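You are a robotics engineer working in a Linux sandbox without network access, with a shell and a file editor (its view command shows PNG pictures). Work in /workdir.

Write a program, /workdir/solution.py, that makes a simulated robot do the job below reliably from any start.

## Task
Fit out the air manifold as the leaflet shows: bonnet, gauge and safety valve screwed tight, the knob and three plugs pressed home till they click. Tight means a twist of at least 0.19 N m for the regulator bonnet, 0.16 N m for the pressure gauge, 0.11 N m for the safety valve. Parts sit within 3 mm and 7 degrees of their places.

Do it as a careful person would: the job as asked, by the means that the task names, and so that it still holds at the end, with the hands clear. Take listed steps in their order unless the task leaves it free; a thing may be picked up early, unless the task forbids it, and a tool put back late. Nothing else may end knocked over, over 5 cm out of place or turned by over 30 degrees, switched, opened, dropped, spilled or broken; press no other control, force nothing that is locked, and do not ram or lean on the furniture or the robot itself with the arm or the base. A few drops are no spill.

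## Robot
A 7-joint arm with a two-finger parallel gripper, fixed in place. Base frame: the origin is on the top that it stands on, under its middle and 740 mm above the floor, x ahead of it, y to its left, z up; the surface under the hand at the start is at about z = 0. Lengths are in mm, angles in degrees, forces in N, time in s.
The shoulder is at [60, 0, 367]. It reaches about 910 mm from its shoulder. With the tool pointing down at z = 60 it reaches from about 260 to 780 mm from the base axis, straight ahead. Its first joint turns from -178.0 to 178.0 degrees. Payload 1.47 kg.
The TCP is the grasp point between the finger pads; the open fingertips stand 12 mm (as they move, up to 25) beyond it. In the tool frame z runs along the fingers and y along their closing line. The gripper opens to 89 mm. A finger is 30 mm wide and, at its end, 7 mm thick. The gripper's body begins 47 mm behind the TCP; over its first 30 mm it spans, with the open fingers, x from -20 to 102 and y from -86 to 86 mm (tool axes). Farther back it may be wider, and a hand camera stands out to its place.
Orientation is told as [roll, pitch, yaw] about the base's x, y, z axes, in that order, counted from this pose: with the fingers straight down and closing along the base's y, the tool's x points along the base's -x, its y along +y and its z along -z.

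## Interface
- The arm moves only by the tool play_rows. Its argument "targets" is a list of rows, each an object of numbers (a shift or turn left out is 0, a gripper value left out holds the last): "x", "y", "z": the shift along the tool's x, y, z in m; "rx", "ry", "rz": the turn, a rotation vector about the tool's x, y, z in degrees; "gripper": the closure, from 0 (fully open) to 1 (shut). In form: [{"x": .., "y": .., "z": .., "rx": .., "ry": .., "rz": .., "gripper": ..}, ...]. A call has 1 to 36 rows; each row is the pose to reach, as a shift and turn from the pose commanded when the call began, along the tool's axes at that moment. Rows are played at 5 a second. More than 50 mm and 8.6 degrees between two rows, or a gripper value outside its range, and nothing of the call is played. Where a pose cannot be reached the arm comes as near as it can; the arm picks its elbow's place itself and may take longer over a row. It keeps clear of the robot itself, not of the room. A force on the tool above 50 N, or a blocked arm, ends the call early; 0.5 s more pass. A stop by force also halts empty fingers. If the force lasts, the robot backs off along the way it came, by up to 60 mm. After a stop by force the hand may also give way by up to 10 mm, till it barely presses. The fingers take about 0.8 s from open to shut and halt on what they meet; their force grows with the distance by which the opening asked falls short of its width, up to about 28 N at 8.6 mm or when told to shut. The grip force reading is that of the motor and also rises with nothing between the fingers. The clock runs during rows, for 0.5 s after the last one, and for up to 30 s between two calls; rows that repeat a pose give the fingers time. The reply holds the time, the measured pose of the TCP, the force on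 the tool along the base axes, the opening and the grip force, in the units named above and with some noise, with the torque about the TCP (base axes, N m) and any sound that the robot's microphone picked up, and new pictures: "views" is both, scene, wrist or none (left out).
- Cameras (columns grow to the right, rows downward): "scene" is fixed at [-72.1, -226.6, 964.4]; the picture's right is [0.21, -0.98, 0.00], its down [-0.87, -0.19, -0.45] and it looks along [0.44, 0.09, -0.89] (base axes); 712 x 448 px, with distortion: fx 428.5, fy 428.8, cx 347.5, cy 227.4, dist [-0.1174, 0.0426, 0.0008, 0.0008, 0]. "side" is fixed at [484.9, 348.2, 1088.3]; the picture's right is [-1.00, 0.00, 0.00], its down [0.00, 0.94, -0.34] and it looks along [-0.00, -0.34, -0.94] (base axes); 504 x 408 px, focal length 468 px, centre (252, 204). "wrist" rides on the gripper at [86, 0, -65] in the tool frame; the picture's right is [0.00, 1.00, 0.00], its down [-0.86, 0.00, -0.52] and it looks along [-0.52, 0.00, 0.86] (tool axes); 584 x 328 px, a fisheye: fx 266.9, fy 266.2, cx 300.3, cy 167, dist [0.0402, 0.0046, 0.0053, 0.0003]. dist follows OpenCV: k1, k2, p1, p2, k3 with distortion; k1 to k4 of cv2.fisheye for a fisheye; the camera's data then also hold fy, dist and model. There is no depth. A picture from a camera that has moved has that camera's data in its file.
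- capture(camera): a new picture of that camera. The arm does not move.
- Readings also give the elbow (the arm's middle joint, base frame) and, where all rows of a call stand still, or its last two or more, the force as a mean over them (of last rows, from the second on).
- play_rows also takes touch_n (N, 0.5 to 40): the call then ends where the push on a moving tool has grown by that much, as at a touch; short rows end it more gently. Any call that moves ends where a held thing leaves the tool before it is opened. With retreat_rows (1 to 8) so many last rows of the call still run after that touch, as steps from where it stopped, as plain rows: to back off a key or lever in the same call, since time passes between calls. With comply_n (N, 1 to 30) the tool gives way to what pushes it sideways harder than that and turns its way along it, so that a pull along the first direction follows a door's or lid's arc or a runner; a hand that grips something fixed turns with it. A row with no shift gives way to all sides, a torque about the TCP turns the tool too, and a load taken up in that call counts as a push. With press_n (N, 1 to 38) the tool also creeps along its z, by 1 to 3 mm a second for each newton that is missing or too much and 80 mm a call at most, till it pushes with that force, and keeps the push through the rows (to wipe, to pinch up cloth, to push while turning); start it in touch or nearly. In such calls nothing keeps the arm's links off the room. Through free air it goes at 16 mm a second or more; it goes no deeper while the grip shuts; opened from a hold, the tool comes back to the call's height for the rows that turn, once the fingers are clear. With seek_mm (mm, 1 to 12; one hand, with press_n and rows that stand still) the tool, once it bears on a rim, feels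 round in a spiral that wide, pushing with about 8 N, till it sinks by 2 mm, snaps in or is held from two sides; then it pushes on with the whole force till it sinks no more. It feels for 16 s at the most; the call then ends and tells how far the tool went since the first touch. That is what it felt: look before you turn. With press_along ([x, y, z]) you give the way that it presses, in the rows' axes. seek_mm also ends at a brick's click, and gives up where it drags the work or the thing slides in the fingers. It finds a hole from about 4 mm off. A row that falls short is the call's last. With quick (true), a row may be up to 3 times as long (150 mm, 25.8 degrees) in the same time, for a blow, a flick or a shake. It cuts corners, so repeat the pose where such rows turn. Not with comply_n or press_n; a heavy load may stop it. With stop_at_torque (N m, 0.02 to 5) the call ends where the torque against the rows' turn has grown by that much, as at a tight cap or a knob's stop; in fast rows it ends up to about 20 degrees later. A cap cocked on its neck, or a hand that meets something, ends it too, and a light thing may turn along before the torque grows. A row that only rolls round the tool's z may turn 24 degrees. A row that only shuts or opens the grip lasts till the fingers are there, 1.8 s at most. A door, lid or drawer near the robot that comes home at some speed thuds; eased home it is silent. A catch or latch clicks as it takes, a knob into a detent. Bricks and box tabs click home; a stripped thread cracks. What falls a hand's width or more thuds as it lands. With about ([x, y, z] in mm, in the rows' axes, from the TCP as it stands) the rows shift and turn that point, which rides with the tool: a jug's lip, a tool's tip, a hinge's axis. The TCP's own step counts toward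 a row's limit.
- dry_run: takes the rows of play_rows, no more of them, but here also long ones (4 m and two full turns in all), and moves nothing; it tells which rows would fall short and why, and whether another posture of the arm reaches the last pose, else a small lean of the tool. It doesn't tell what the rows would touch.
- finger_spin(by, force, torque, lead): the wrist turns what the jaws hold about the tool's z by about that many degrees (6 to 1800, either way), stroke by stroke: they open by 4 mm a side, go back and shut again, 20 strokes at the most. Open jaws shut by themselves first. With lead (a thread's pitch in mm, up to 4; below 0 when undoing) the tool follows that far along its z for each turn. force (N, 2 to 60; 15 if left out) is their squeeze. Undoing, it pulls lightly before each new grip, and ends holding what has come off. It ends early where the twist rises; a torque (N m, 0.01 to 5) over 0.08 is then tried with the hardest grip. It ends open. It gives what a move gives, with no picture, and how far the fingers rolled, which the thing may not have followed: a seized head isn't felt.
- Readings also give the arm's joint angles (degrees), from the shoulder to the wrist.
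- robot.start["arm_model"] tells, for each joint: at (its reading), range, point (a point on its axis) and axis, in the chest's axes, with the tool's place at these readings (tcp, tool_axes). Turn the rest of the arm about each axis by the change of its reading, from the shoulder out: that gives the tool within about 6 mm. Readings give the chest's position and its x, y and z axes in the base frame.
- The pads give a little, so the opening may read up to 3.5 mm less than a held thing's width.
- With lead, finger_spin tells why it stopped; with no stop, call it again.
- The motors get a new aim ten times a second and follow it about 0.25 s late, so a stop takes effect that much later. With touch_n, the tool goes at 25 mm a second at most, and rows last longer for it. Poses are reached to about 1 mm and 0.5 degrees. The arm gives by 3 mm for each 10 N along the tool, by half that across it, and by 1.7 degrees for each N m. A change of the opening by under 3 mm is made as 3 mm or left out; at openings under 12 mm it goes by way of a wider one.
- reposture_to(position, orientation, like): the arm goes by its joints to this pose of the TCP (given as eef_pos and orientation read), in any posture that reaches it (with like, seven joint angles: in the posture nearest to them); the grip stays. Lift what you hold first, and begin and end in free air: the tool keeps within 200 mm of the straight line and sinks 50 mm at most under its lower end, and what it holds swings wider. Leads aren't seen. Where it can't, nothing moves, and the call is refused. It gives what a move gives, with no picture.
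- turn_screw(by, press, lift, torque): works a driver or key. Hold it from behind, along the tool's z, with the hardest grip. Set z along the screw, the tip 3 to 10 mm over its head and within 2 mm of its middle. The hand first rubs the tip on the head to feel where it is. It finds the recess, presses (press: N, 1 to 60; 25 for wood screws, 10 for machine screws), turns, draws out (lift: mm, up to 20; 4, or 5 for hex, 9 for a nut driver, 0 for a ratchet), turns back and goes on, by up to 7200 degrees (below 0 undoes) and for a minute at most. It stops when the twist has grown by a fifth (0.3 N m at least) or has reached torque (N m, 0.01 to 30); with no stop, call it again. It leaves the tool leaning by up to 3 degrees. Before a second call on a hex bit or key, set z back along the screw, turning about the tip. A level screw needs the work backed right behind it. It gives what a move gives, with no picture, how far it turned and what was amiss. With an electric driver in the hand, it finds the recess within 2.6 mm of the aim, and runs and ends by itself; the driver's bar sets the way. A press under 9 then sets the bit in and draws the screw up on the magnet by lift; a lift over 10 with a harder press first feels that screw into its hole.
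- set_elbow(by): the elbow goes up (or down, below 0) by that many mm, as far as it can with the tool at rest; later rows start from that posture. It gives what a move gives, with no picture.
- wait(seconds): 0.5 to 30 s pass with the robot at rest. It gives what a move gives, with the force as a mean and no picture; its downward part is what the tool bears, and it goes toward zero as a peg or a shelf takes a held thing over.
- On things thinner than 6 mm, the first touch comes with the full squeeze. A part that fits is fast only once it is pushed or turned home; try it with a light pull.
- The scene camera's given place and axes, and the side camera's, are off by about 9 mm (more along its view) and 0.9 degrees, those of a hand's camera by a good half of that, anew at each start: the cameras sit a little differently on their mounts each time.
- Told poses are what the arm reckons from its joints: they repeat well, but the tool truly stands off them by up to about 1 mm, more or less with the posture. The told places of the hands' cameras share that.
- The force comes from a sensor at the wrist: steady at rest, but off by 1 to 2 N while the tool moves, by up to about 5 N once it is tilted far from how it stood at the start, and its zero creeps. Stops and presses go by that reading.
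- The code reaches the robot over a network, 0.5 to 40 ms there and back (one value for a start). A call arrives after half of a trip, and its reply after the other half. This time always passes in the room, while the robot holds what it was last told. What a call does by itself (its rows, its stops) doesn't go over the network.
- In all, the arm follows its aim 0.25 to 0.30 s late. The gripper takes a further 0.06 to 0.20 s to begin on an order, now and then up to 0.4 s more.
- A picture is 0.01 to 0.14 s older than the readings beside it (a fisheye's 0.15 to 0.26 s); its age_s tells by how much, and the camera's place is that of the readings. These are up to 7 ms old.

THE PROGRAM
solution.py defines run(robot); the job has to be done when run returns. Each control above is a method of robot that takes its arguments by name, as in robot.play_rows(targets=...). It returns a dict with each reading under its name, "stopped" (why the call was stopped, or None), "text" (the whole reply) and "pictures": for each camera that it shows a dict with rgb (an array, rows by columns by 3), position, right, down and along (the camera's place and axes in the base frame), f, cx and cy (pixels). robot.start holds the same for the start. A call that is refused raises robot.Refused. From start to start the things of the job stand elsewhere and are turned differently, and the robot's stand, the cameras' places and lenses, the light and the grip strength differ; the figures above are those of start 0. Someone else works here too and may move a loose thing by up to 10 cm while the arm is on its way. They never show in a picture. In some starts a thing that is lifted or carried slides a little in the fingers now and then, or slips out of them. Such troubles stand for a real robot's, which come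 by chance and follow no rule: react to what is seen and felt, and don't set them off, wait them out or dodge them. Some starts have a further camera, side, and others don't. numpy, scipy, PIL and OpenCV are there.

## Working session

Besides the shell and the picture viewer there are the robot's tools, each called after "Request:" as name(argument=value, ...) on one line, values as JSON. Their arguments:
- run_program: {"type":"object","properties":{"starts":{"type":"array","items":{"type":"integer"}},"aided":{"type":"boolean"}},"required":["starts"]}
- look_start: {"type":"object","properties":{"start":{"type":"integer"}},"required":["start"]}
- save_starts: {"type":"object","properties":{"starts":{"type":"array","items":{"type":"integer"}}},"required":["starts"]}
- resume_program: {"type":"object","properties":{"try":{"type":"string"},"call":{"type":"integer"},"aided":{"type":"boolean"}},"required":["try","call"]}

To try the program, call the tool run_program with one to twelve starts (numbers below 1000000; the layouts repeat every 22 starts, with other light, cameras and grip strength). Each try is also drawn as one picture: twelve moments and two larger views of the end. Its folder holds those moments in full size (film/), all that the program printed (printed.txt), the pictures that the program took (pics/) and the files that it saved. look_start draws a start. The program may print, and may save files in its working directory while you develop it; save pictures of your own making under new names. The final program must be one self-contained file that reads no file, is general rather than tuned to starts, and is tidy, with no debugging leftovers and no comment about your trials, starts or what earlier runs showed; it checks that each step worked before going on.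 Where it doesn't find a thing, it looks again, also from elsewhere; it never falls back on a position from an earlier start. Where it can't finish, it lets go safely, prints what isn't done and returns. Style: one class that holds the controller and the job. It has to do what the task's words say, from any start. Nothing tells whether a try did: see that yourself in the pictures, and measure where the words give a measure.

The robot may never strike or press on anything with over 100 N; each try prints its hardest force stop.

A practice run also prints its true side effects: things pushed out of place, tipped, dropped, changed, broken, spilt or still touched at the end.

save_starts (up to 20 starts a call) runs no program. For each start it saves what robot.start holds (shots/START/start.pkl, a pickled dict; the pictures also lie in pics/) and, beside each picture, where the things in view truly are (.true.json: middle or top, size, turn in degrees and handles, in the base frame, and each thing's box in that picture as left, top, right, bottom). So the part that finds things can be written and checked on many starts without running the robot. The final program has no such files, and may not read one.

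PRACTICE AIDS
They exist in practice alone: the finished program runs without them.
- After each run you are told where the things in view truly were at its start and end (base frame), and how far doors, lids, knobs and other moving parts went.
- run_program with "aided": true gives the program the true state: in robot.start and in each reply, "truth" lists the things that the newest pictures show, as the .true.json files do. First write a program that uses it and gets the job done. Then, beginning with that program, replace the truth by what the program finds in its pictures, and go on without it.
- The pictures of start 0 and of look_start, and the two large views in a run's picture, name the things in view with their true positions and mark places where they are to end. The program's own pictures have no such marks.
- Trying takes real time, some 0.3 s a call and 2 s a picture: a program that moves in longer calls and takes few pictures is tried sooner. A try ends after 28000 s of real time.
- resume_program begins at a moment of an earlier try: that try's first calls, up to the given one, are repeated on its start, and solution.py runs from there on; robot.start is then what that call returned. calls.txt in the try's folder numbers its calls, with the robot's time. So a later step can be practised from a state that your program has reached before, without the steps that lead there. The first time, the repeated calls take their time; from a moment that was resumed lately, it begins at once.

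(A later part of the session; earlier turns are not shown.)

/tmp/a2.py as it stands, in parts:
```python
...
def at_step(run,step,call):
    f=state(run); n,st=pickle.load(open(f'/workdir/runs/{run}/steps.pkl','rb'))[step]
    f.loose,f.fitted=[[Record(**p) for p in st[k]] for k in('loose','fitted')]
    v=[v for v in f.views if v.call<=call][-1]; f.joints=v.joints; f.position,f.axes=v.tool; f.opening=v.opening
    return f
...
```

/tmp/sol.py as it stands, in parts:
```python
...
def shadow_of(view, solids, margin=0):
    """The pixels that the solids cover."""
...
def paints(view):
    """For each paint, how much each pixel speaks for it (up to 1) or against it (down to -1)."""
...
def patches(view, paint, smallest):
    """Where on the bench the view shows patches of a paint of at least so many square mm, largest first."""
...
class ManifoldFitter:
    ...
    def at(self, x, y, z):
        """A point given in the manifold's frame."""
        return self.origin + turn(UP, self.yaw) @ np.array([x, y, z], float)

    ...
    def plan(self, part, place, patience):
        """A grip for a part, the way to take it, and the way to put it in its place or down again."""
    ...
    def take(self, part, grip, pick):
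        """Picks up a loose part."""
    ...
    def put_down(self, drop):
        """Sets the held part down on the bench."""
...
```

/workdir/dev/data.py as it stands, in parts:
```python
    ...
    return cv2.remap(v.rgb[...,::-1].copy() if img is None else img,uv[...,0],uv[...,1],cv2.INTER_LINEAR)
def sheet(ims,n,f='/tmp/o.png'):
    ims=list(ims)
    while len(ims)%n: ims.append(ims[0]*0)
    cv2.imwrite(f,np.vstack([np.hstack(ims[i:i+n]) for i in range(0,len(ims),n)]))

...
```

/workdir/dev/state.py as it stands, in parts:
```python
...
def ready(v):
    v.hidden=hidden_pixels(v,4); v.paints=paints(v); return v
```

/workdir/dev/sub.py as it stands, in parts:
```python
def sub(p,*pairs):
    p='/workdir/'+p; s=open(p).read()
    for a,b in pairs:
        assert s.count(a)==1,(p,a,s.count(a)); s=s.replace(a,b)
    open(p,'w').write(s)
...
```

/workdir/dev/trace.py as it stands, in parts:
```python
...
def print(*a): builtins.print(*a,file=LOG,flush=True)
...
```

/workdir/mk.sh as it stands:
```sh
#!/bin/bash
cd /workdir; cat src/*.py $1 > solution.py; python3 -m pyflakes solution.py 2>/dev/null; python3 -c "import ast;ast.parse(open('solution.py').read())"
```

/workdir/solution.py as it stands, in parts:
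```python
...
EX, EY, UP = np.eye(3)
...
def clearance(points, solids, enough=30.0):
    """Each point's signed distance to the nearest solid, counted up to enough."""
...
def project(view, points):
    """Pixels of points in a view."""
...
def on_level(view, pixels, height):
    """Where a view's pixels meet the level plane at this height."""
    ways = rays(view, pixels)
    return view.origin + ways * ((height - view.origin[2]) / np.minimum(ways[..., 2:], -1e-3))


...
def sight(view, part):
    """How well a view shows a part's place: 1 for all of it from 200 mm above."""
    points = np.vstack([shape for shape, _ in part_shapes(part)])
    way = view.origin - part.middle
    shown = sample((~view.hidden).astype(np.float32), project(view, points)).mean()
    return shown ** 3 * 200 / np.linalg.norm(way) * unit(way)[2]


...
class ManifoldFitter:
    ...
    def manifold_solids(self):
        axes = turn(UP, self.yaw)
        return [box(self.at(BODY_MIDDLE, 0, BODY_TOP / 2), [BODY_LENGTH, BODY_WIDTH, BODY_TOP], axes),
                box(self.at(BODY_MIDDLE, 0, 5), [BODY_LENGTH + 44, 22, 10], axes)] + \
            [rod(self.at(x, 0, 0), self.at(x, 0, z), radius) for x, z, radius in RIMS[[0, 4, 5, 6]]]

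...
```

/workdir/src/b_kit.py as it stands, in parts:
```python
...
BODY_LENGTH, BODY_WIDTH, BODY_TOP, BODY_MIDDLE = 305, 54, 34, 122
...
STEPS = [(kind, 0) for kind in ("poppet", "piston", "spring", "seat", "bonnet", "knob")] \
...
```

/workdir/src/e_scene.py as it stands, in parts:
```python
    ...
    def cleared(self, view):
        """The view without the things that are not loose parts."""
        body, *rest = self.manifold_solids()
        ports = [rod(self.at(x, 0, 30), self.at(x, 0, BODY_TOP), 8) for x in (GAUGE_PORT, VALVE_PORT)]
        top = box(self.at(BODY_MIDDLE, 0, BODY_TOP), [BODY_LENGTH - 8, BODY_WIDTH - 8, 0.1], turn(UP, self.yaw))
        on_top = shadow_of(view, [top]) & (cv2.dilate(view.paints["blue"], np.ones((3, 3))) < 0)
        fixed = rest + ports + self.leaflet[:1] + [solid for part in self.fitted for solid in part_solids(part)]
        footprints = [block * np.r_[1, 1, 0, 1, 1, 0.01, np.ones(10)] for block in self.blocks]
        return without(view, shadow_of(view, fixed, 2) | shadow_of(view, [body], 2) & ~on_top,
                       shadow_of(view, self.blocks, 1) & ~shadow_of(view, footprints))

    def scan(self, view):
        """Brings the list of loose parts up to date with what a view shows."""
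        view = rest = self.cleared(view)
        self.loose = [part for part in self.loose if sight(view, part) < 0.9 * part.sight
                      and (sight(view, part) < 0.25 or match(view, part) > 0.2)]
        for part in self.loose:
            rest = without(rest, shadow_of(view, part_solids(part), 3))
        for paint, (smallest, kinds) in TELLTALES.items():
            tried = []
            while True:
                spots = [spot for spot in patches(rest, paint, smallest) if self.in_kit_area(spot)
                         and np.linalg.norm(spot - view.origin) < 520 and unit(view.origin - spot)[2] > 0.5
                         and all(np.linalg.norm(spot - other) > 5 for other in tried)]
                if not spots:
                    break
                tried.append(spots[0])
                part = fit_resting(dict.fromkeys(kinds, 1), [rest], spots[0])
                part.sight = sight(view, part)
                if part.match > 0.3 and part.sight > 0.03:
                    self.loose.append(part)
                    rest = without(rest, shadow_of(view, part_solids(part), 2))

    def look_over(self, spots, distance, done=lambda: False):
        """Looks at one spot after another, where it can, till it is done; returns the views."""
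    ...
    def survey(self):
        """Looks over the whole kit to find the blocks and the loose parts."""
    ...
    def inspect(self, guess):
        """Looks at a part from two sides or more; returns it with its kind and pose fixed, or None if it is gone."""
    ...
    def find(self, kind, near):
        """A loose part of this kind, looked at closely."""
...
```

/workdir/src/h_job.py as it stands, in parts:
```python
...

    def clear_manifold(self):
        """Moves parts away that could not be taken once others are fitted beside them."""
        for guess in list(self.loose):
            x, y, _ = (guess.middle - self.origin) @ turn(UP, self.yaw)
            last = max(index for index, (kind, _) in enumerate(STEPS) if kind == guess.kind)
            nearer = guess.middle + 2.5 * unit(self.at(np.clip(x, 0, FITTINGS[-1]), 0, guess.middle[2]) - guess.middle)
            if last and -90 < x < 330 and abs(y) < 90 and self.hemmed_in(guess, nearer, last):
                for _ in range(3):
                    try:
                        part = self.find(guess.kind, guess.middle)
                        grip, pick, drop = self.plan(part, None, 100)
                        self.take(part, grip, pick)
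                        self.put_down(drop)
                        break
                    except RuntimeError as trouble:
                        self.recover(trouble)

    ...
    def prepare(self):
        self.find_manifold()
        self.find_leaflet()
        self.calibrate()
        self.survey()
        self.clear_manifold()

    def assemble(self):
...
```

```bash
cd /workdir; cat src/a_geometry.py; cat dev/state.py; cat /tmp/a2.py; ls dev
```

```text
"""Fit out the air manifold as its leaflet shows.

The hand camera is calibrated on the manifold itself. Each part is found by fitting its shape to
the pictures, taken with a grip that is checked against a model of the bench, stood upright where
it lies, and then felt into its place. Lengths are in mm, angles in degrees, in the base frame.
"""
import contextlib
import functools
import itertools
from types import SimpleNamespace as Record

import cv2
import numpy as np
from scipy.ndimage import map_coordinates
from scipy.optimize import least_squares, minimize
from scipy.spatial.transform import Rotation

# ---------------------------------------------------------------------------------- geometry

EX, EY, UP = np.eye(3)
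POINTING_DOWN = np.diag([-1.0, 1.0, -1.0])
RING = np.array([[np.cos(angle), np.sin(angle)] for angle in np.arange(20) * np.pi / 10])


def unit(vector):
    return np.asarray(vector, float) / np.linalg.norm(vector)


def heading(angle):
    return np.array([np.cos(np.radians(angle)), np.sin(np.radians(angle)), 0.0])


def bearing(vector):
    return np.degrees(np.arctan2(vector[1], vector[0]))


def turn(axis, angle):
    return cv2.Rodrigues(unit(axis) * np.radians(angle))[0]


def turn_vector(rotation):
    return Rotation.from_matrix(rotation).as_rotvec(degrees=True)


def frame_along(axis):
    """Any set of axes whose third one is the given direction."""
    x, y, z = axis
    first = unit([0, z, -y] if abs(x) < 0.9 else [-z, 0, x])
    return np.column_stack([first, np.array([[0, -z, y], [z, 0, -x], [-y, x, 0]]) @ first, axis])


def tool_axes(yaw, pitch=0.0, roll=0.0):
    """The tool pointing down with its camera towards yaw, rolled about that way, then pitched."""
    return turn(UP, yaw + 180) @ POINTING_DOWN @ turn(EX, roll) @ turn(EY, pitch)


def box(centre, size, axes=np.eye(3)):
    return np.r_[centre, np.divide(size, 2), 0, np.ravel(axes)]


def rod(start, end, radius):
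    length = np.linalg.norm(np.subtract(end, start))
    axes = frame_along(unit(np.subtract(end, start)))
    return np.r_[np.add(start, end) / 2, radius, radius, length / 2, 1, axes.ravel()]


def clearance(points, solids, enough=30.0):
    """Each point's signed distance to the nearest solid, counted up to enough."""
    solids, gaps = np.asarray(solids), np.full(len(points), float(enough))
    extents = (np.abs(solids[:, 7:].reshape(-1, 3, 3)) * solids[:, None, 3:6]).sum(2) + enough
    columns = np.ascontiguousarray(points.T)
    near = ((solids[:, :3] - extents < columns.max(1)) & (solids[:, :3] + extents > columns.min(1))).all(1)
    for solid, extent in zip(solids[near], extents[near]):
        close = np.flatnonzero((np.abs(columns - solid[:3, None]) < extent[:, None]).all(0))
        if len(close):
            local = np.abs(solid[7:].reshape(3, 3).T @ (columns[:, close] - solid[:3, None]))
            beyond = np.array([np.hypot(local[0], local[1]), local[2]]) - solid[4:6, None] if solid[6] \
                else local - solid[3:6, None]
            gap = np.sqrt((np.maximum(beyond, 0) ** 2).sum(0)) + np.minimum(beyond.max(0), 0)
            gaps[close] = np.minimum(gaps[close], gap)
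    return gaps


def skin(low, high, step):
    """Points on the faces of a box."""
    lines = [np.linspace(a, b, int(np.ceil(abs(b - a) / step)) + 1) for a, b in zip(low, high)]
    grid = np.stack(np.meshgrid(*lines), -1).reshape(-1, 3)
    return grid[((grid == low) | (grid == high)).any(1)]


def outlines(solid, longest=70):
    """The solid cut into short pieces, each given by points whose convex hull it is."""
    counts = np.ceil(2 * solid[3:6] / longest).astype(int)
    section = RING if solid[6] else np.array([[-1, -1], [-1, 1], [1, 1], [1, -1]])
    if solid[6]:
        counts[:2] = 1
    piece = np.vstack([np.c_[section, np.full(len(section), end)] for end in (-1, 1)])
    cells = 2 * np.indices(counts).reshape(3, -1).T + 1 - counts
    return solid[:3] + (cells[:, None] + piece) * solid[3:6] / counts @ solid[7:].reshape(3, 3).T


# ---------------------------------------------------------------------------------- the robot

SHOULDER = np.array([60.0, 0.0, 367.0])
UPPER_ARM, FOREARM = np.array([52.5, 0, 293]), np.array([-77.5, 0, 342.5])
WRIST_OFFSET, HAND_LENGTH = np.array([-76.0, 0, 97]), 149.9
FLANGE_TO_TOOL = np.diag([-1.0, -1.0, 1.0])
JOINT_LOW = np.array([-172, -112, -172, 2, -170, -90, -173])
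JOINT_HIGH = np.array([172, 114, 172, 179, 170, 130, 173])
FULL_OPENING = 89.0
# The arm gives by so many mm for each N along the tool.
ARM_GIVE = 0.3
STAND = [box([-3, 40.5, 85], [274, 345, 30]), rod([0, 0, 0], [0, 0, 70], 122),
         rod([-105, 168, 100], [-105, 168, 1100], 30)]
COLUMN = rod([60, 0, 100], [60, 0, 430], 68)


def forward(joints):
    """The tool's position and axes, and the arm's line from the shoulder to the hand."""
    axes, line = np.eye(3), [SHOULDER]
    for index, angle in enumerate(np.radians(joints)):
        c, s = np.cos(angle), np.sin(angle)
        axes = axes @ ([[c, 0, s], [0, 1, 0], [-s, 0, c]] if index % 2 else [[c, -s, 0], [s, c, 0], [0, 0, 1]])
        if index == 2:
            line += [SHOULDER + axes[:, 2] * UPPER_ARM[2], SHOULDER + axes @ UPPER_ARM]
        elif index == 3:
            line += [line[-1] + axes @ (FOREARM * [1, 0, 0.25]), line[-1] + axes @ FOREARM]
        elif index == 5:
            line += [line[-1] + axes @ (WRIST_OFFSET * EX), line[-1] + axes @ WRIST_OFFSET]
    return line[-1] + axes[:, 2] * HAND_LENGTH, axes @ FLANGE_TO_TOOL, np.array(line)


def postures(position, axes):
    """Elbow-up joint angles that give this pose of the tool; near the base also with the elbow swung aside."""
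    flange = axes @ FLANGE_TO_TOOL
    upper, fore = np.linalg.norm(UPPER_ARM), np.linalg.norm(FOREARM)
    offset = np.arctan2(*UPPER_ARM[::2]) - np.arctan2(*FOREARM[::2])

    def about(vectors, angle, first, second):
        turned, c, s = np.array(vectors, float), np.cos(angle), np.sin(angle)
        turned[first], turned[second] = c * vectors[first] - s * vectors[second], s * vectors[first] + c * vectors[second]
        return turned

    def solve(last, third):
        ones = np.ones_like(last)
        x, y = (flange @ about(np.outer(way, ones), -last, 0, 1) for way in (EX, EY))
        wrist = (position - flange[:, 2] * (HAND_LENGTH + WRIST_OFFSET[2]) - SHOULDER)[:, None] - x * WRIST_OFFSET[0]
        cosine = ((wrist ** 2).sum(0) - upper ** 2 - fore ** 2) / (2 * upper * fore)
        fourth = np.arccos(np.where(np.abs(cosine) < 1, cosine, np.nan)) + offset
        reach = about(UPPER_ARM[:, None] + about(np.outer(FOREARM, ones), fourth, 2, 0), third, 0, 1)
        squared = wrist[0] ** 2 + wrist[1] ** 2 - reach[1] ** 2
        out = np.sqrt(np.where(squared > 0, squared, np.nan))
        first = np.arctan2(wrist[1], wrist[0]) - np.arctan2(reach[1], out)
        second = np.arctan2(out, wrist[2]) - np.arctan2(reach[0], reach[2])
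        side, ahead = (about(about(about(about(np.outer(way, ones), fourth, 2, 0), third, 0, 1), second, 2, 0), first, 0, 1)
                       for way in (EY, UP))
        fifth = np.arctan2(-(y * np.cross(side, ahead, axis=0)).sum(0), (y * side).sum(0))
        sixth = np.arctan2(-(x * ahead).sum(0), flange[:, 2] @ ahead)
        return np.degrees(np.c_[first, second, third, fourth, fifth, sixth, last]), (y * ahead).sum(0)

    swings = [0, 35, -35, 60, -60] if np.linalg.norm((position - SHOULDER - 200 * axes[:, 2])[:2]) < 290 else [0]
    last, third = (grid.ravel() for grid in np.meshgrid(np.radians(np.arange(-175, 176, 2.5)), np.radians(swings)))
    miss = solve(last, third)[1]
    at = np.flatnonzero((miss[:-1] * miss[1:] < 0) & (third[:-1] == third[1:]))
    found, miss = solve(last[at] + np.radians(2.5) * miss[at] / (miss[at] - miss[at + 1]), third[at])
    return list(found[(np.abs(miss) < 0.01) & (found > JOINT_LOW).all(1) & (found < JOINT_HIGH).all(1)])


def random_route(start, goal, clear):
    """A route of clear legs found by growing trees of postures from both ends; None if they do not meet."""
    random, trees = np.random.default_rng(0), [[[start]], [[goal]]]
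    low = np.minimum(np.minimum(start, goal) - [30, 5, 0, 5, 20, 10, 40], [180, -40, 0, 90, 0, 60, 180]).clip(JOINT_LOW)
    high = np.maximum(np.maximum(start, goal) + [30, 5, 0, 5, 20, 10, 40], [-180, 0, 0, 120, 0, 90, -180]).clip(None, JOINT_HIGH)

    def nearest(tree, joints):
        return tree[np.argmin(((np.array([path[-1] for path in tree]) - joints) ** 2).sum(1))]

    for count in range(1500):
        side, aim = count % 2, random.uniform(low, high)
        path = nearest(trees[side], aim)
        step = path[-1] + (aim - path[-1]) * min(1, 20 / np.abs(aim - path[-1]).max())
        if clear(path[-1], step):
            trees[side].append(path + [step])
            back = nearest(trees[1 - side], step)
            if clear(step, back[-1]):
                rest = (path + [step] + back[::-1])[::1 - 2 * side]
                route = [rest.pop(0)]
                while rest:
                    index = next((index for index in range(len(rest) - 1, 0, -1) if clear(route[-1], rest[index])), 0)
                    route, rest = route + [rest[index]], rest[index + 1:]
                return route
    return None


def closure(opening):
    return float(np.clip(1 - opening / FULL_OPENING, 0, 1))


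def fingertip(opening):
    """How far the fingertips stand beyond the TCP."""
    return np.sqrt(55 ** 2 - (35.465 - (FULL_OPENING - opening) / 2) ** 2) - 30.04


def finger_boxes(opening):
    """Corners of the boxes that make up the finger on the tool's +y side."""
    y, z = opening / 2, fingertip(opening)
    return [([-15, y, z - 10], [15, y + 7, z]), ([-15, y, z - 42], [15, y + 8, z - 10]),
            ([-10, y + 8, z - 42], [10, y + 14, z - 10]), ([-15, y + 4, z - 54], [15, y + 18, z - 40]),
            ([-15, y + 10, z - 68], [15, y + 33, z - 52]), ([-13, 30, -95], [13, y / 1.5 + 58, z - 66])]


@functools.lru_cache(maxsize=None)
def hand_points(opening, step=5):
    """The hand's surface in the tool frame, and which of its points are on the fingers."""
    finger = np.vstack([skin(low, high, step * (1 if index < 3 else 2.5))
                        for index, (low, high) in enumerate(finger_boxes(opening))])
    body = np.vstack([skin(low, high, 3 * step) for low, high in [
        ([-25, -52, -85], [25, 52, -47]), ([-38, -48, -160], [38, 48, -85]), ([-58, -17, -121], [-35, 17, -82]),
        ([75, -13, -101], [99, 13, -67]), ([99, -13, -98], [113, 13, -80]), ([38, -10, -128], [90, 10, -95]),
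        ([-15, -68, -200], [15, -45, -155])]])
    points = np.vstack([finger, finger * [1, -1, 1], body])
    return points, (np.arange(len(points)) < 2 * len(finger)) & (points[:, 2] > fingertip(opening) - 43)


@functools.lru_cache(maxsize=None)
def closing_points(width, slack):
    """Like hand_points, for the hand both open by the slack and shut on the width."""
    (points, on_finger), (shut, on_shut) = hand_points(round(width + slack)), hand_points(round(width + 0.6))
    pads = shut[on_shut & (np.abs(shut[:, 1]) < width / 2 + 1)]
    return np.vstack([points, pads]), np.r_[on_finger, np.ones(len(pads), bool)]


def arm_gap(joints, hand, solids):
    """The least room between the arm's links and the solids, the hand or the arm's own column."""
    line = forward(joints)[2]
    upper, fore = np.linspace(line[0], line[1], 5), np.linspace(line[3], line[4], 6)
    wrist = np.array([line[4], line[5], line[6]])
    balls = np.vstack([upper[1:], line[2], fore, wrist])
    radii = np.r_[[65] * 5, [52] * 6, [50] * 3]
    own = [COLUMN, rod(line[0], line[1], 65)]
    return min((np.minimum(clearance(balls, solids, 100), balls[:, 2]) - radii).min(),
               clearance(wrist, own, 100).min() - 50,
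               clearance(hand, own + [rod(line[3], fore[-2], 45)]).min())
import sys,pickle,glob,os
sys.path.insert(0,'/workdir/dev')
from fake import *
def state(run):
    s=pickle.load(open(f'/workdir/runs/{run}/state.pkl','rb')); f=ManifoldFitter.__new__(ManifoldFitter)
    vars(f).update(s); f.loose=[Record(**p) for p in s['loose']]; f.fitted=[Record(**p) for p in s.get('fitted',[])]; f.hold=None; f.bad_grips=[]; f.bumps=[]; f.opening=89.
    f.views=[Record(**v) for v in s.get('views',[])]
    if not f.views:
        o=open(f'/workdir/runs/{run}/views.pkl','rb')
        while o.peek(): f.views.append(Record(**pickle.load(o)))
        for v in f.views: f.aim(v,f.mount_error)
    return f
def ready(v):
    v.hidden=hidden_pixels(v,4); v.paints=paints(v); return v
import sys,pickle,time
sys.path.insert(0,'/workdir/dev')
from state import *
def at_step(run,step,call):
    f=state(run); n,st=pickle.load(open(f'/workdir/runs/{run}/steps.pkl','rb'))[step]
    f.loose,f.fitted=[[Record(**p) for p in st[k]] for k in('loose','fitted')]
    v=[v for v in f.views if v.call<=call][-1]; f.joints=v.joints; f.position,f.axes=v.tool; f.opening=v.opening
    return f
if __name__=='__main__':
  for run,step,call,q,op in [('028_start46',10,807,[-27,40,0,101,11,68,13],38),('028_start58',10,823,[-21,27,0,127,0,27,136],38),('028_start60',10,952,[-47,33,0,169,-65,-45,-31],38),('028_start61',8,751,[-13,34,0,152,-77,-41,-9],29)]:
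    f=at_step(run,step,call); f.opening=op
    S=f.solids(); q=np.array(q,float)
    print(run,f.joints,'gap start',f.free_air(f.joints,S),'goal',f.free_air(q,S),forward(q)[0],forward(f.joints)[0])
    t=time.time(); print(f.route_to(q),time.time()-t)
    t=time.time(); [f.free_air(q,S) for _ in range(100)]; print((time.time()-t)*10,'ms')
    continue
    for d in (0,20,40,60,100,150):
        print(d,[ (j.round(),round(f.free_air(j,S),1)) for j in postures(p+d*UP,a) if abs(j-q).max()<60])
base.py
collect.py
data.py
e1.py
e10.py
e2.py
e3.py
e4.py
e5.py
e6.py
e7.py
e8.py
e9.py
fake.py
mkresume.py
rep.sh
state.py
sub.py
trace.py
vis.py
x1.py
x2.py
x3.py
```

```bash
cd /workdir; cat dev/mkresume.py dev/sub.py; python3 - <<'E'
import sys; sys.path.insert(0,'dev')
from sub import *
sub('src/h_job.py',
('''                        part = self.find(guess.kind, guess.middle)
                        grip, pick, drop = self.plan(part, None, 100)
                        self.take(part, grip, pick)
                        self.put_down(drop)
                        break
''','''                        self.put_aside(self.find(guess.kind, guess.middle))
                        break
'''),
('''    def clear_manifold(self):''','''    def put_aside(self, part):
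        grip, pick, drop = self.plan(part, None, 100)
        self.take(part, grip, pick)
        self.put_down(drop)

    def clear_place(self, x):
        """Moves a part away that has come to lie on the manifold at this place."""
        place = self.at(x, 0, BODY_TOP)
        self.look_over([place], 230)
        for guess in [part for part in self.loose if np.linalg.norm((part.middle - place)[:2]) < 60]:
            part = self.inspect(guess)
            if part and part.middle[2] > BODY_TOP and np.linalg.norm((part.middle - place)[:2]) < 45:
                return self.put_aside(part)

    def clear_manifold(self):'''),
('''                        self.survey()
                    self.bring''','''                        self.survey()
                        self.clear_place(STEPS[step][1])
                    self.bring'''))
E
sed -n 1085,1096p runs/034_start93/calls.txt | cut -c1-150
```

```text
import sys,glob,pickle,zlib,base64,subprocess
run,step=sys.argv[1],int(sys.argv[2]); d=glob.glob(f'/workdir/runs/{run}*')[0]
n,st=pickle.load(open(d+'/steps.pkl','rb'))[step]
subprocess.run(['/workdir/mk.sh','dev/trace.py '+' '.join(sys.argv[3:])])
open('/workdir/solution.py','a').write(f"\nRESUME={base64.b64encode(zlib.compress(pickle.dumps((step,st)))).decode()!r}\n")
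print(d,'call',n)
def sub(p,*pairs):
    p='/workdir/'+p; s=open(p).read()
    for a,b in pairs:
        assert s.count(a)==1,(p,a,s.count(a)); s=s.replace(a,b)
    open(p,'w').write(s)
def cut(p,a,b,new):
    p='/workdir/'+p; s=open(p).read(); i=s.index(a); j=s.index(b,i) if b else len(s)
    open(p,'w').write(s[:i]+new+s[j:])
1085 1588.5 s play_rows
1086 1590.3 s play_rows
1087 1591.3 s wait
1088 1591.3 s capture
1089 1593.0 s reposture_to
1090 1594.2 s play_rows
1091 1595.7 s wait
1092 1597.5 s play_rows
1093 1599.2 s reposture_to
1094 1600.2 s wait
1095 1600.3 s capture
1096 1602.4 s reposture_to
```

```bash
cd /workdir; python3 dev/mkresume.py 034_start93 7; echo "LIMIT=4000" >> solution.py
```

```text
/workdir/runs/034_start93 call 1071
```

Request:
resume_program(try="034_start93", call=1071, aided=true)

```text
start 93: the program ran to its end; ended at 2007 s after 315 calls; force stops 0; side effects: none; picture: runs/035_start93/film.png
truly, at the start (base frame, mm): valve poppet middle [390.0, 64.0, 18.0], turned -46.0 degrees; nylon piston middle [600.0, 340.0, 13.0], turned -164.0 degrees; coil spring middle [690.0, 362.0, 14.0], turned 41.0 degrees; spring seat middle [597.0, 96.0, 9.0], turned -164.0 degrees; regulator bonnet middle [518.0, 261.0, 21.0], turned -120.0 degrees; regulator knob middle [259.0, 205.0, 10.0], turned -72.0 degrees; pressure gauge middle [414.0, 381.0, 21.0], turned 158.0 degrees; safety valve middle [434.0, -29.0, 11.0], turned -71.0 degrees; blanking plug middle [327.0, 229.0, 9.0], turned -4.0 degrees; blanking plug middle [326.0, 6.0, 9.0], turned -161.0 degrees; blanking plug middle [227.0, -192.0, 9.0], turned 57.0 degrees; plug block middle [371.0, -40.0, 12.0], turned -134.0 degrees; leaflet middle [667.0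, -29.0, 133.0], turned -128.0 degrees; drilled block middle [578.0, 174.0, 9.0], turned -130.0 degrees
truly, at the end (base frame, mm): valve poppet middle [449.0, 223.0, 40.0], turned -121.0 degrees; nylon piston middle [449.0, 222.0, 59.0], turned 106.0 degrees; coil spring middle [449.0, 223.0, 76.0], turned -91.0 degrees; spring seat middle [449.0, 223.0, 90.0], turned -126.0 degrees; regulator bonnet middle [449.0, 223.0, 76.0], turned 74.0 degrees; regulator knob middle [449.0, 223.0, 115.0], turned -70.0 degrees; pressure gauge middle [400.0, 173.0, 45.0], turned 158.0 degrees; safety valve middle [420.0, 407.0, 11.0], turned -176.0 degrees; blanking plug middle [327.0, 229.0, 9.0], turned -4.0 degrees; blanking plug middle [370.0, 132.0, 43.0], turned -33.0 degrees; blanking plug middle [266.0, 366.0, 9.0], turned 60.0 degrees; drilled block middle [578.0, 175.0, 9.0], turned -130.0 degrees
Not done: valve, plug, plug, plug (something is in the valve's place).
 calls 315 t 2007.0 cpu 30 MB 199
```

```bash
cd /workdir; grep -v "SLID\|last_look\|take ->" runs/035_start93/log.txt | cut -c1-210 | head -40
```

```text
TRUE [434.0, -29.0, 11.0] d[-0.8  0.3  0.5] tilt 94 #1-7 t1574 inspect(<valve [433.3 -28.7  11.5] ax[-71 -71  -7] m0.70>) -> <valve [433.2 -28.7  11.5] ax[-70 -71  -7] m0.87>
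#7-7 t1574 plan(<valve [433.2 -28.7  11.5] ax[-70 -71  -7] m0.87> [357.1 130.7  -0.3] 100) -> (<grip slNone w53.0 c45 tipH27> <at [440.3 -35.8  24.1] q[ -5  16   0 147   0  17  39] op67.0 c25> <at [423.4 416.1 
#18-27 t1604 put_down -> None
TRUE [421.0, 408.0, 11.0] d[-0.1 -0.2  0.5] tilt 94 #27-35 t1614 inspect(<valve [420.7 406.4  11.5] ax[ 96 -25  -7] m1.00>) -> <valve [420.9 407.8  11.5] ax[ 97 -25  -7] m0.62>
#35-35 t1614 plan(<valve [420.9 407.8  11.5] ax[ 97 -25  -7] m0.62> [357.1 130.7  -0.3] 200) -> (<grip sl-40 w23.0 c37 tipH16> <at [430.9 405.2  28.6] q[  32   67    0   60   36   95 -145] op37.0 c8> <final [37
#48 t1645 put_in(<final [372.5 121.8  64.7] q[  7  23   0 129  26  64  18] op37.0 c17>) RAISED RuntimeError("something is in the valve's place")
#1 t1645 bring(valve 130) RAISED RuntimeError("something is in the valve's place")
Trying again: something is in the valve's place.
#58-68 t1662 put_down -> None
#68-74 t1673 touch_top(<valve [357.1 130.7  49.7] ax[  0   0 100] m0.00>) -> -5.47
#68 t1675 secure(<valve [357.1 130.7  49.7] ax[  0   0 100] m0.00>) RAISED RuntimeError('the valve was not in its place')
Trying again: the valve was not in its place.
#75-95 t1696 survey() -> None
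#98-104 t1705 inspect(<plug [355.   86.8   9. ] ax[33 94  0] m0.70>) -> None
#104-110 t1712 inspect(<plug [387.8 121.4   9. ] ax[51 86  0] m0.84>) -> None
TRUE [421.0, 407.0, 11.0] d[-0.2 -0.   0.5] tilt 94 #110-118 t1721 inspect(<valve [421.3 406.7  11.5] ax[-49  87  -7] m0.81>) -> <valve [420.8 407.   11.5] ax[-47  88  -7] m0.86>
#118-118 t1721 plan(<valve [420.8 407.   11.5] ax[-47  88  -7] m0.86> [357.1 130.7  -0.3] 100) -> (<grip sl-40 w23.0 c37 tipH16> <at [416.  416.   28.6] q[ 66  62   0  70 -40  89 144] op37.0 c15> <final [366.  
#130 t1753 put_in(<final [366.  115.2  64.7] q[  1  16   0 142  44  54  25] op28.0 c31>) RAISED RuntimeError("something is in the valve's place")
#110 t1753 bring(valve 130) RAISED RuntimeError("something is in the valve's place")
Trying again: something is in the valve's place.
#139-148 t1769 put_down -> None
#148-154 t1780 touch_top(<valve [357.1 130.7  49.7] ax[  0   0 100] m0.00>) -> -5.67
#148 t1782 secure(<valve [357.1 130.7  49.7] ax[  0   0 100] m0.00>) RAISED RuntimeError('the valve was not in its place')
Trying again: the valve was not in its place.
TRUE [421.0, 407.0, 11.0] d[-0.2  0.1  0.5] tilt 94 #155-162 t1790 inspect(<valve [420.7 406.4  11.5] ax[-50  86  -7] m1.00>) -> <valve [420.8 407.1  11.5] ax[-47  88  -7] m0.77>
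#162-162 t1790 plan(<valve [420.8 407.1  11.5] ax[-47  88  -7] m0.77> [357.1 130.7  -0.3] 100) -> (<grip sl-40 w23.0 c37 tipH16> <at [415.9 416.1  28.6] q[ 66  62   0  70 -40  88 144] op37.0 c14> <final [366.  
#175 t1821 put_in(<final [366.  115.2  64.7] q[  1  16   0 142  44  54  25] op28.0 c29>) RAISED RuntimeError("something is in the valve's place")
#155 t1821 bring(valve 130) RAISED RuntimeError("something is in the valve's place")
Trying again: something is in the valve's place.
#184-193 t1838 put_down -> None
#193-199 t1849 touch_top(<valve [357.1 130.7  49.7] ax[  0   0 100] m0.00>) -> -5.97
#193 t1850 secure(<valve [357.1 130.7  49.7] ax[  0   0 100] m0.00>) RAISED RuntimeError('the valve was not in its place')
Trying again: the valve was not in its place.
TRUE [421.0, 407.0, 11.0] d[-0.1 -0.3  0.5] tilt 94 #200-207 t1858 inspect(<valve [420.7 406.4  11.5] ax[-50  86  -7] m1.00>) -> <valve [420.9 406.7  11.5] ax[-49  87  -7] m0.77>
#207-207 t1858 plan(<valve [420.9 406.7  11.5] ax[-49  87  -7] m0.77> [357.1 130.7  -0.3] 100) -> (<grip sl-40 w23.0 c37 tipH16> <at [415.9 415.6  28.6] q[ 66  62   0  71 -40  87 144] op37.0 c14> <final [366.  
p11.9 #220 t1893 put_in(<final [366.  115.2  64.7] q[  1  16   0 142  44  54  25] op28.0 c29>) RAISED RuntimeError("something is in the valve's place")
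#200 t1893 bring(valve 130) RAISED RuntimeError("something is in the valve's place")
Trying again: something is in the valve's place.
#231-240 t1909 put_down -> None
#240-246 t1920 touch_top(<valve [357.1 130.7  49.7] ax[  0   0 100] m0.00>) -> -5.47
```

```bash
cd /workdir; python3 - <<'E'
import sys; sys.path.insert(0,'dev')
from sub import *
sub('src/e_scene.py',
('''    def scan(self, view):''','''    def on_manifold(self, view, spot):
        """Whether what a view shows at a spot lies on top of the manifold."""
        ends = [on_level(view, project(view, spot), BODY_TOP + height) * [1, 1, 0] + UP for height in (0, 18)]
        return clearance(np.array(ends), self.manifold_solids()[:1]).max() < 0

    def scan(self, view):'''),
('''                part.sight = sight(view, part)
                if part.match > 0.3''','''                if self.on_manifold(view, spots[0]):
                    part.middle = on_level(view, project(view, part.middle), part.middle[2] + BODY_TOP)
                part.sight = sight(view, part)
                if part.match > 0.3'''))
E
python3 dev/mkresume.py 034_start93 7; echo "LIMIT=4000" >> solution.py
```

```text
/workdir/runs/034_start93 call 1071
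```

Request:
resume_program(try="034_start93", call=1071, aided=true)

```text
start 93: the program ran to its end; ended at 2011 s after 314 calls; force stops 0; side effects: none; picture: runs/036_start93/film.png
truly, at the start (base frame, mm): valve poppet middle [390.0, 64.0, 18.0], turned -46.0 degrees; nylon piston middle [600.0, 340.0, 13.0], turned -164.0 degrees; coil spring middle [690.0, 362.0, 14.0], turned 41.0 degrees; spring seat middle [597.0, 96.0, 9.0], turned -164.0 degrees; regulator bonnet middle [518.0, 261.0, 21.0], turned -120.0 degrees; regulator knob middle [259.0, 205.0, 10.0], turned -72.0 degrees; pressure gauge middle [414.0, 381.0, 21.0], turned 158.0 degrees; safety valve middle [434.0, -29.0, 11.0], turned -71.0 degrees; blanking plug middle [327.0, 229.0, 9.0], turned -4.0 degrees; blanking plug middle [326.0, 6.0, 9.0], turned -161.0 degrees; blanking plug middle [227.0, -192.0, 9.0], turned 57.0 degrees; plug block middle [371.0, -40.0, 12.0], turned -134.0 degrees; leaflet middle [667.0, -29.0, 133.0], turned -128.0 degrees; drilled block middle [578.0, 174.0, 9.0], turned -130.0 degrees
truly, at the end (base frame, mm): regulator bonnet middle [449.0, 223.0, 76.0], turned 74.0 degrees; regulator knob middle [449.0, 223.0, 115.0], turned -70.0 degrees; pressure gauge middle [400.0, 173.0, 45.0], turned 158.0 degrees; safety valve middle [421.0, 407.0, 11.0], turned -176.0 degrees; blanking plug middle [327.0, 229.0, 9.0], turned -4.0 degrees; blanking plug middle [373.0, 130.0, 43.0], turned -34.0 degrees; blanking plug middle [266.0, 366.0, 9.0], turned 60.0 degrees; drilled block middle [578.0, 175.0, 9.0], turned -130.0 degrees
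Not done: valve, plug, plug, plug (something is in the valve's place).
 calls 314 t 2011.3 cpu 30 MB 199
```

```bash
cd /workdir; grep -v "SLID\|last_look\|take ->" runs/036_start93/log.txt | cut -c1-210 | sed -n 6,40p
```

```text
#48 t1647 put_in(<final [372.5 121.8  64.7] q[  7  23   0 129  26  64  18] op37.0 c17>) RAISED RuntimeError("something is in the valve's place")
#1 t1647 bring(valve 130) RAISED RuntimeError("something is in the valve's place")
Trying again: something is in the valve's place.
#58-68 t1664 put_down -> None
#68-74 t1676 touch_top(<valve [357.1 130.7  49.7] ax[  0   0 100] m0.00>) -> -6.17
#68 t1678 secure(<valve [357.1 130.7  49.7] ax[  0   0 100] m0.00>) RAISED RuntimeError('the valve was not in its place')
Trying again: the valve was not in its place.
#75-95 t1700 survey() -> None
#98-104 t1709 inspect(<plug [355.   86.8   9. ] ax[33 94  0] m0.70>) -> None
#104-110 t1716 inspect(<plug [387.8 121.4   9. ] ax[51 86  0] m0.84>) -> None
TRUE [421.0, 407.0, 11.0] d[ 0.4 -0.8  0.5] tilt 94 #110-118 t1725 inspect(<valve [421.9 405.9  11.5] ax[-49  87  -7] m0.80>) -> <valve [421.4 406.2  11.5] ax[-49  87  -7] m0.84>
#118-118 t1725 plan(<valve [421.4 406.2  11.5] ax[-49  87  -7] m0.84> [357.1 130.7  -0.3] 100) -> (<grip sl-40 w23.0 c37 tipH16> <at [416.4 415.1  28.6] q[ 66  62   0  71 -40  87 144] op37.0 c14> <final [366.  
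#131 t1757 put_in(<final [366.  115.2  64.7] q[  1  16   0 142  44  54  25] op28.0 c31>) RAISED RuntimeError("something is in the valve's place")
#110 t1757 bring(valve 130) RAISED RuntimeError("something is in the valve's place")
Trying again: something is in the valve's place.
#140-149 t1773 put_down -> None
#149-155 t1784 touch_top(<valve [357.1 130.7  49.7] ax[  0   0 100] m0.00>) -> -6.47
#149 t1786 secure(<valve [357.1 130.7  49.7] ax[  0   0 100] m0.00>) RAISED RuntimeError('the valve was not in its place')
Trying again: the valve was not in its place.
TRUE [421.0, 407.0, 11.0] d[ 0.6 -0.2  0.5] tilt 94 #156-163 t1794 inspect(<valve [420.7 406.4  11.5] ax[-50  86  -7] m1.00>) -> <valve [421.6 406.8  11.5] ax[-49  87  -7] m0.78>
#163-163 t1794 plan(<valve [421.6 406.8  11.5] ax[-49  87  -7] m0.78> [357.1 130.7  -0.3] 100) -> (<grip sl-40 w23.0 c37 tipH16> <at [416.6 415.7  28.6] q[ 66  62   0  71 -40  88 144] op37.0 c13> <final [366.  
#176 t1826 put_in(<final [366.  115.2  64.7] q[  1  16   0 142  44  54  25] op28.0 c29>) RAISED RuntimeError("something is in the valve's place")
#156 t1826 bring(valve 130) RAISED RuntimeError("something is in the valve's place")
Trying again: something is in the valve's place.
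#185-194 t1843 put_down -> None
#194-200 t1855 touch_top(<valve [357.1 130.7  49.7] ax[  0   0 100] m0.00>) -> -5.77
#194 t1856 secure(<valve [357.1 130.7  49.7] ax[  0   0 100] m0.00>) RAISED RuntimeError('the valve was not in its place')
Trying again: the valve was not in its place.
TRUE [421.0, 407.0, 11.0] d[-0.2 -0.   0.5] tilt 94 #201-208 t1866 inspect(<valve [420.7 406.4  11.5] ax[-50  86  -7] m1.00>) -> <valve [420.8 407.   11.5] ax[-49  87  -7] m0.77>
#208-208 t1866 plan(<valve [420.8 407.   11.5] ax[-49  87  -7] m0.77> [357.1 130.7  -0.3] 100) -> (<grip sl-40 w23.0 c37 tipH16> <at [415.8 415.9  28.6] q[ 66  62   0  71 -40  87 144] op37.0 c14> <final [366.  
#221 t1897 put_in(<final [366.  115.2  64.7] q[  1  16   0 142  44  54  25] op28.0 c29>) RAISED RuntimeError("something is in the valve's place")
#201 t1897 bring(valve 130) RAISED RuntimeError("something is in the valve's place")
Trying again: something is in the valve's place.
#230-239 t1914 put_down -> None
#239-245 t1925 touch_top(<valve [357.1 130.7  49.7] ax[  0   0 100] m0.00>) -> -5.87
```

```bash
cd /workdir; ./mk.sh; cat dev/fake.py | head -40; cat > /tmp/b1.py <<'E'
import sys; sys.path.insert(0,'/tmp'); sys.path.insert(0,'/workdir/dev')
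from a2 import *
f=at_step('036_start93',7,100)
V=[ready(v) for v in f.views if 95<=v.call<=110]
print([v.call for v in V])
tiles=[]
P=np.array([370,133,43.])
for v in V:
    c=f.cleared(v); px=np.round(project(v,P)).astype(int)
    def cr(im): return cv2.resize(cv2.getRectSubPix(im,(110,110),tuple(map(float,px))),None,fx=2,fy=2,interpolation=cv2.INTER_NEAREST)
    y=((c.paints['yellow']+1)*127).astype(np.uint8)
    tiles.append(np.vstack([cr(v.rgb),np.dstack([cr(y)]*3)]))
    sp=patches(c,'yellow',65); print(v.call,[(s.round(),f.on_manifold(v,s)) for s in sp if np.linalg.norm(s-P)<90])
cv2.imwrite('/tmp/o.png',np.hstack(tiles)[...,::-1])
E
python3 /tmp/b1.py
```

```text
from data import *
def fake(D):
    f=ManifoldFitter.__new__(ManifoldFitter)
    f.origin,f.yaw,f.mount_error,f.told_mount=D.origin,D.yaw,D.mount_error,D.told_mount
    f.leaflet,f.bounds,f.blocks,f.loose,f.fitted=[],[],[],[],[]; f.hold=None; f.bad_grips=[]; f.bumps=[]; f.opening=89.
    f.views=[v for v in D.views if v.tag in('find','high')]
    assert f.place_leaflet()
    f.blocks=fit_blocks([v for v in D.views if v.tag in('find','high','calib','survey')],f.at(122,0,0))
    return f
def world(S):
    W=pickle.load(open(f'/tmp/world{S}.pkl','rb')); f=ManifoldFitter.__new__(ManifoldFitter)
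    vars(f).update(W); f.loose=[Record(**p) for p in W['loose']]; f.fitted=[]; f.hold=None; f.bad_grips=[]; f.bumps=[]; f.opening=89.; f.views=[]
    return f
def crop(v,c,parts=(),half=40,k=3,paint=False):
    px=project(v,np.array(c,float)); s=v.focal[0]/np.linalg.norm(c-v.origin); z=k/s
    M=np.c_[np.eye(2)*z,half*k-px*z]
    im=cv2.warpAffine(paintpic(v) if paint else v.rgb[...,::-1].copy(),M,(2*half*k,)*2,flags=cv2.INTER_CUBIC)
    for p in parts:
        for pts,_ in part_shapes(p):
            cv2.polylines(im,[cv2.convexHull(np.int32((project(v,pts)*z+M[:,2])*16))],True,(255,255,0),1,cv2.LINE_AA,4)
    return im
[95, 98, 101, 104, 107, 110]
95 [(array([396., 138.,  15.]), np.True_)]
98 [(array([383., 132.,  15.]), np.True_)]
101 []
104 []
107 []
110 []
```

View /tmp/o.png

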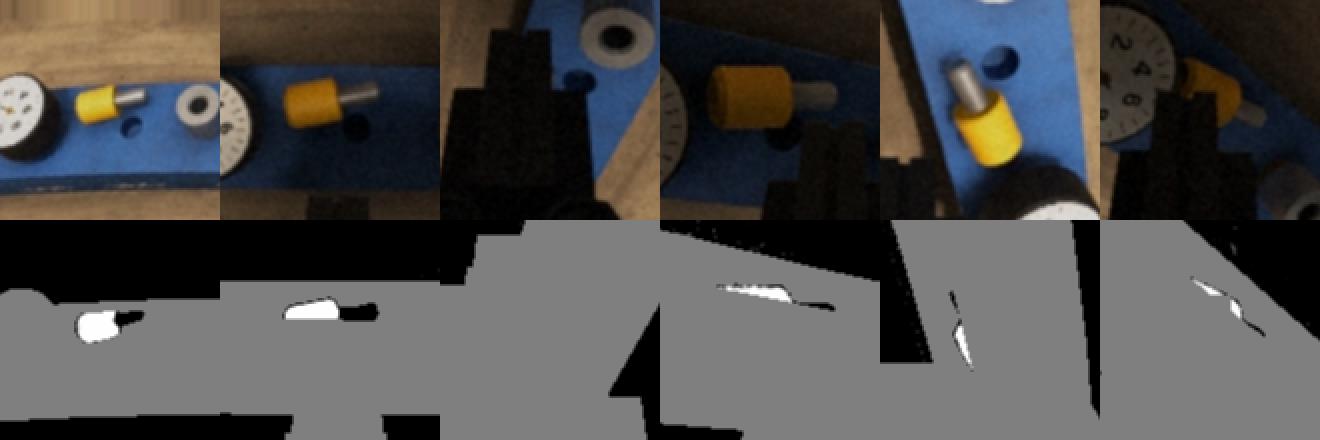

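```bash
cd /workdir; python3 - <<'E'
import sys; sys.path.insert(0,'dev')
from sub import *
sub('src/e_scene.py',
('body, *rest = self.manifold_solids()','body, flange, *rest = self.manifold_solids()'),
('shadow_of(view, [body], 2) & ~on_top','shadow_of(view, [body, flange], 2) & ~on_top'))
E
./mk.sh; python3 /tmp/b1.py; cat /tmp/t4.py; nproc
```

```text
[95, 98, 101, 104, 107, 110]
95 [(array([396., 138.,  15.]), np.True_)]
98 [(array([379., 137.,  15.]), np.True_)]
101 []
104 [(array([369., 132.,  15.]), np.True_)]
107 [(array([390., 155.,  15.]), np.True_)]
110 []
import sys; sys.path.insert(0,'/workdir/dev')
from fake import *
from multiprocessing import Pool
def one(S):
    out=[]; res=[]
    D=dataset(S,lambda t:t.split()[-1] in SECTIONS or t in('survey','calib')); f=world(S); f.loose=[]
    for v in D.views:
        if v.tag=='survey': f.scan(v)
    n0=' '.join(sorted(p.kind[:3] for p in f.loose))
    for v in D.views:
        k=v.tag.split()[-1]; c=on_level(v,v.centre,15)
        T=[t for t in v.truth if t['name']==v.tag]
        if not T: continue
        t=min(T,key=lambda t:np.linalg.norm(t['centre']-c)); tc=np.array(t['centre'])
        f.scan(v)
        p=min(f.loose,key=lambda p:np.linalg.norm(p.middle-tc))
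        paint=[a for a in TELLTALES if p.kind in TELLTALES[a][1]][0]
        others=[w for w in D.views if 20<np.degrees(np.arccos(min(1,unit(w.origin-tc)@unit(v.origin-tc))))<50]
        w=max(others,key=lambda w:sight(w,p)); vs=[f.cleared(w),f.cleared(v)]
        spot=min(patches(vs[-1],paint,50),key=lambda s:np.linalg.norm(s-p.middle))
        p=fit_resting(dict.fromkeys(TELLTALES[paint][1],1),vs,spot)
        t0=time.time(); q=fit_freely(dict.fromkeys(TELLTALES[paint][1],1),vs,spot); dt=time.time()-t0
        e=p.middle-tc; tilt=np.degrees(np.arccos(p.axis[2]))
        res.append((k,np.linalg.norm(e[:2]),p.match,q.score/p.score,dt))
        fr=q.score>1.1*p.score
        if p.kind!=k or np.linalg.norm(e)>3 or abs(tilt-t['tilt'])>6 or fr:
            out.append(f"  {k}->{p.kind} at {tc} err {e} tilt {t['tilt']}->{tilt:.0f} match {p.match:.2f} sight {sight(w,p):.2f}"+('' if not fr else f" FREE {q.kind} x{q.score/p.score:.2f} err {q.middle-tc} tilt {np.degrees(np.arccos(q.axis[2])):.0f} match {q.match:.2f}"))
    n1=' '.join(sorted(p.kind[:3] for p in f.loose)); ok='bon gau kno pis plu plu plu pop sea spr val'
    return '\n'.join([f"S{S} L{S%22} "+('' if n0==ok else n0)+' | '+('' if n1==ok else n1)]+out),res
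R=[]
with Pool(2) as p:
    for r,res in p.imap(one,STARTS): print(r,flush=True); R+=res
for k in SECTIONS:
    a=np.array([r[1:] for r in R if r[0]==k]); print(k,len(a),'err',np.percentile(a[:,0],[50,90,100]),'match',np.percentile(a[:,1],[0,10,50]),'free',np.percentile(a[:,2],[50,90]),a[:,3].mean().round(1))
2
```

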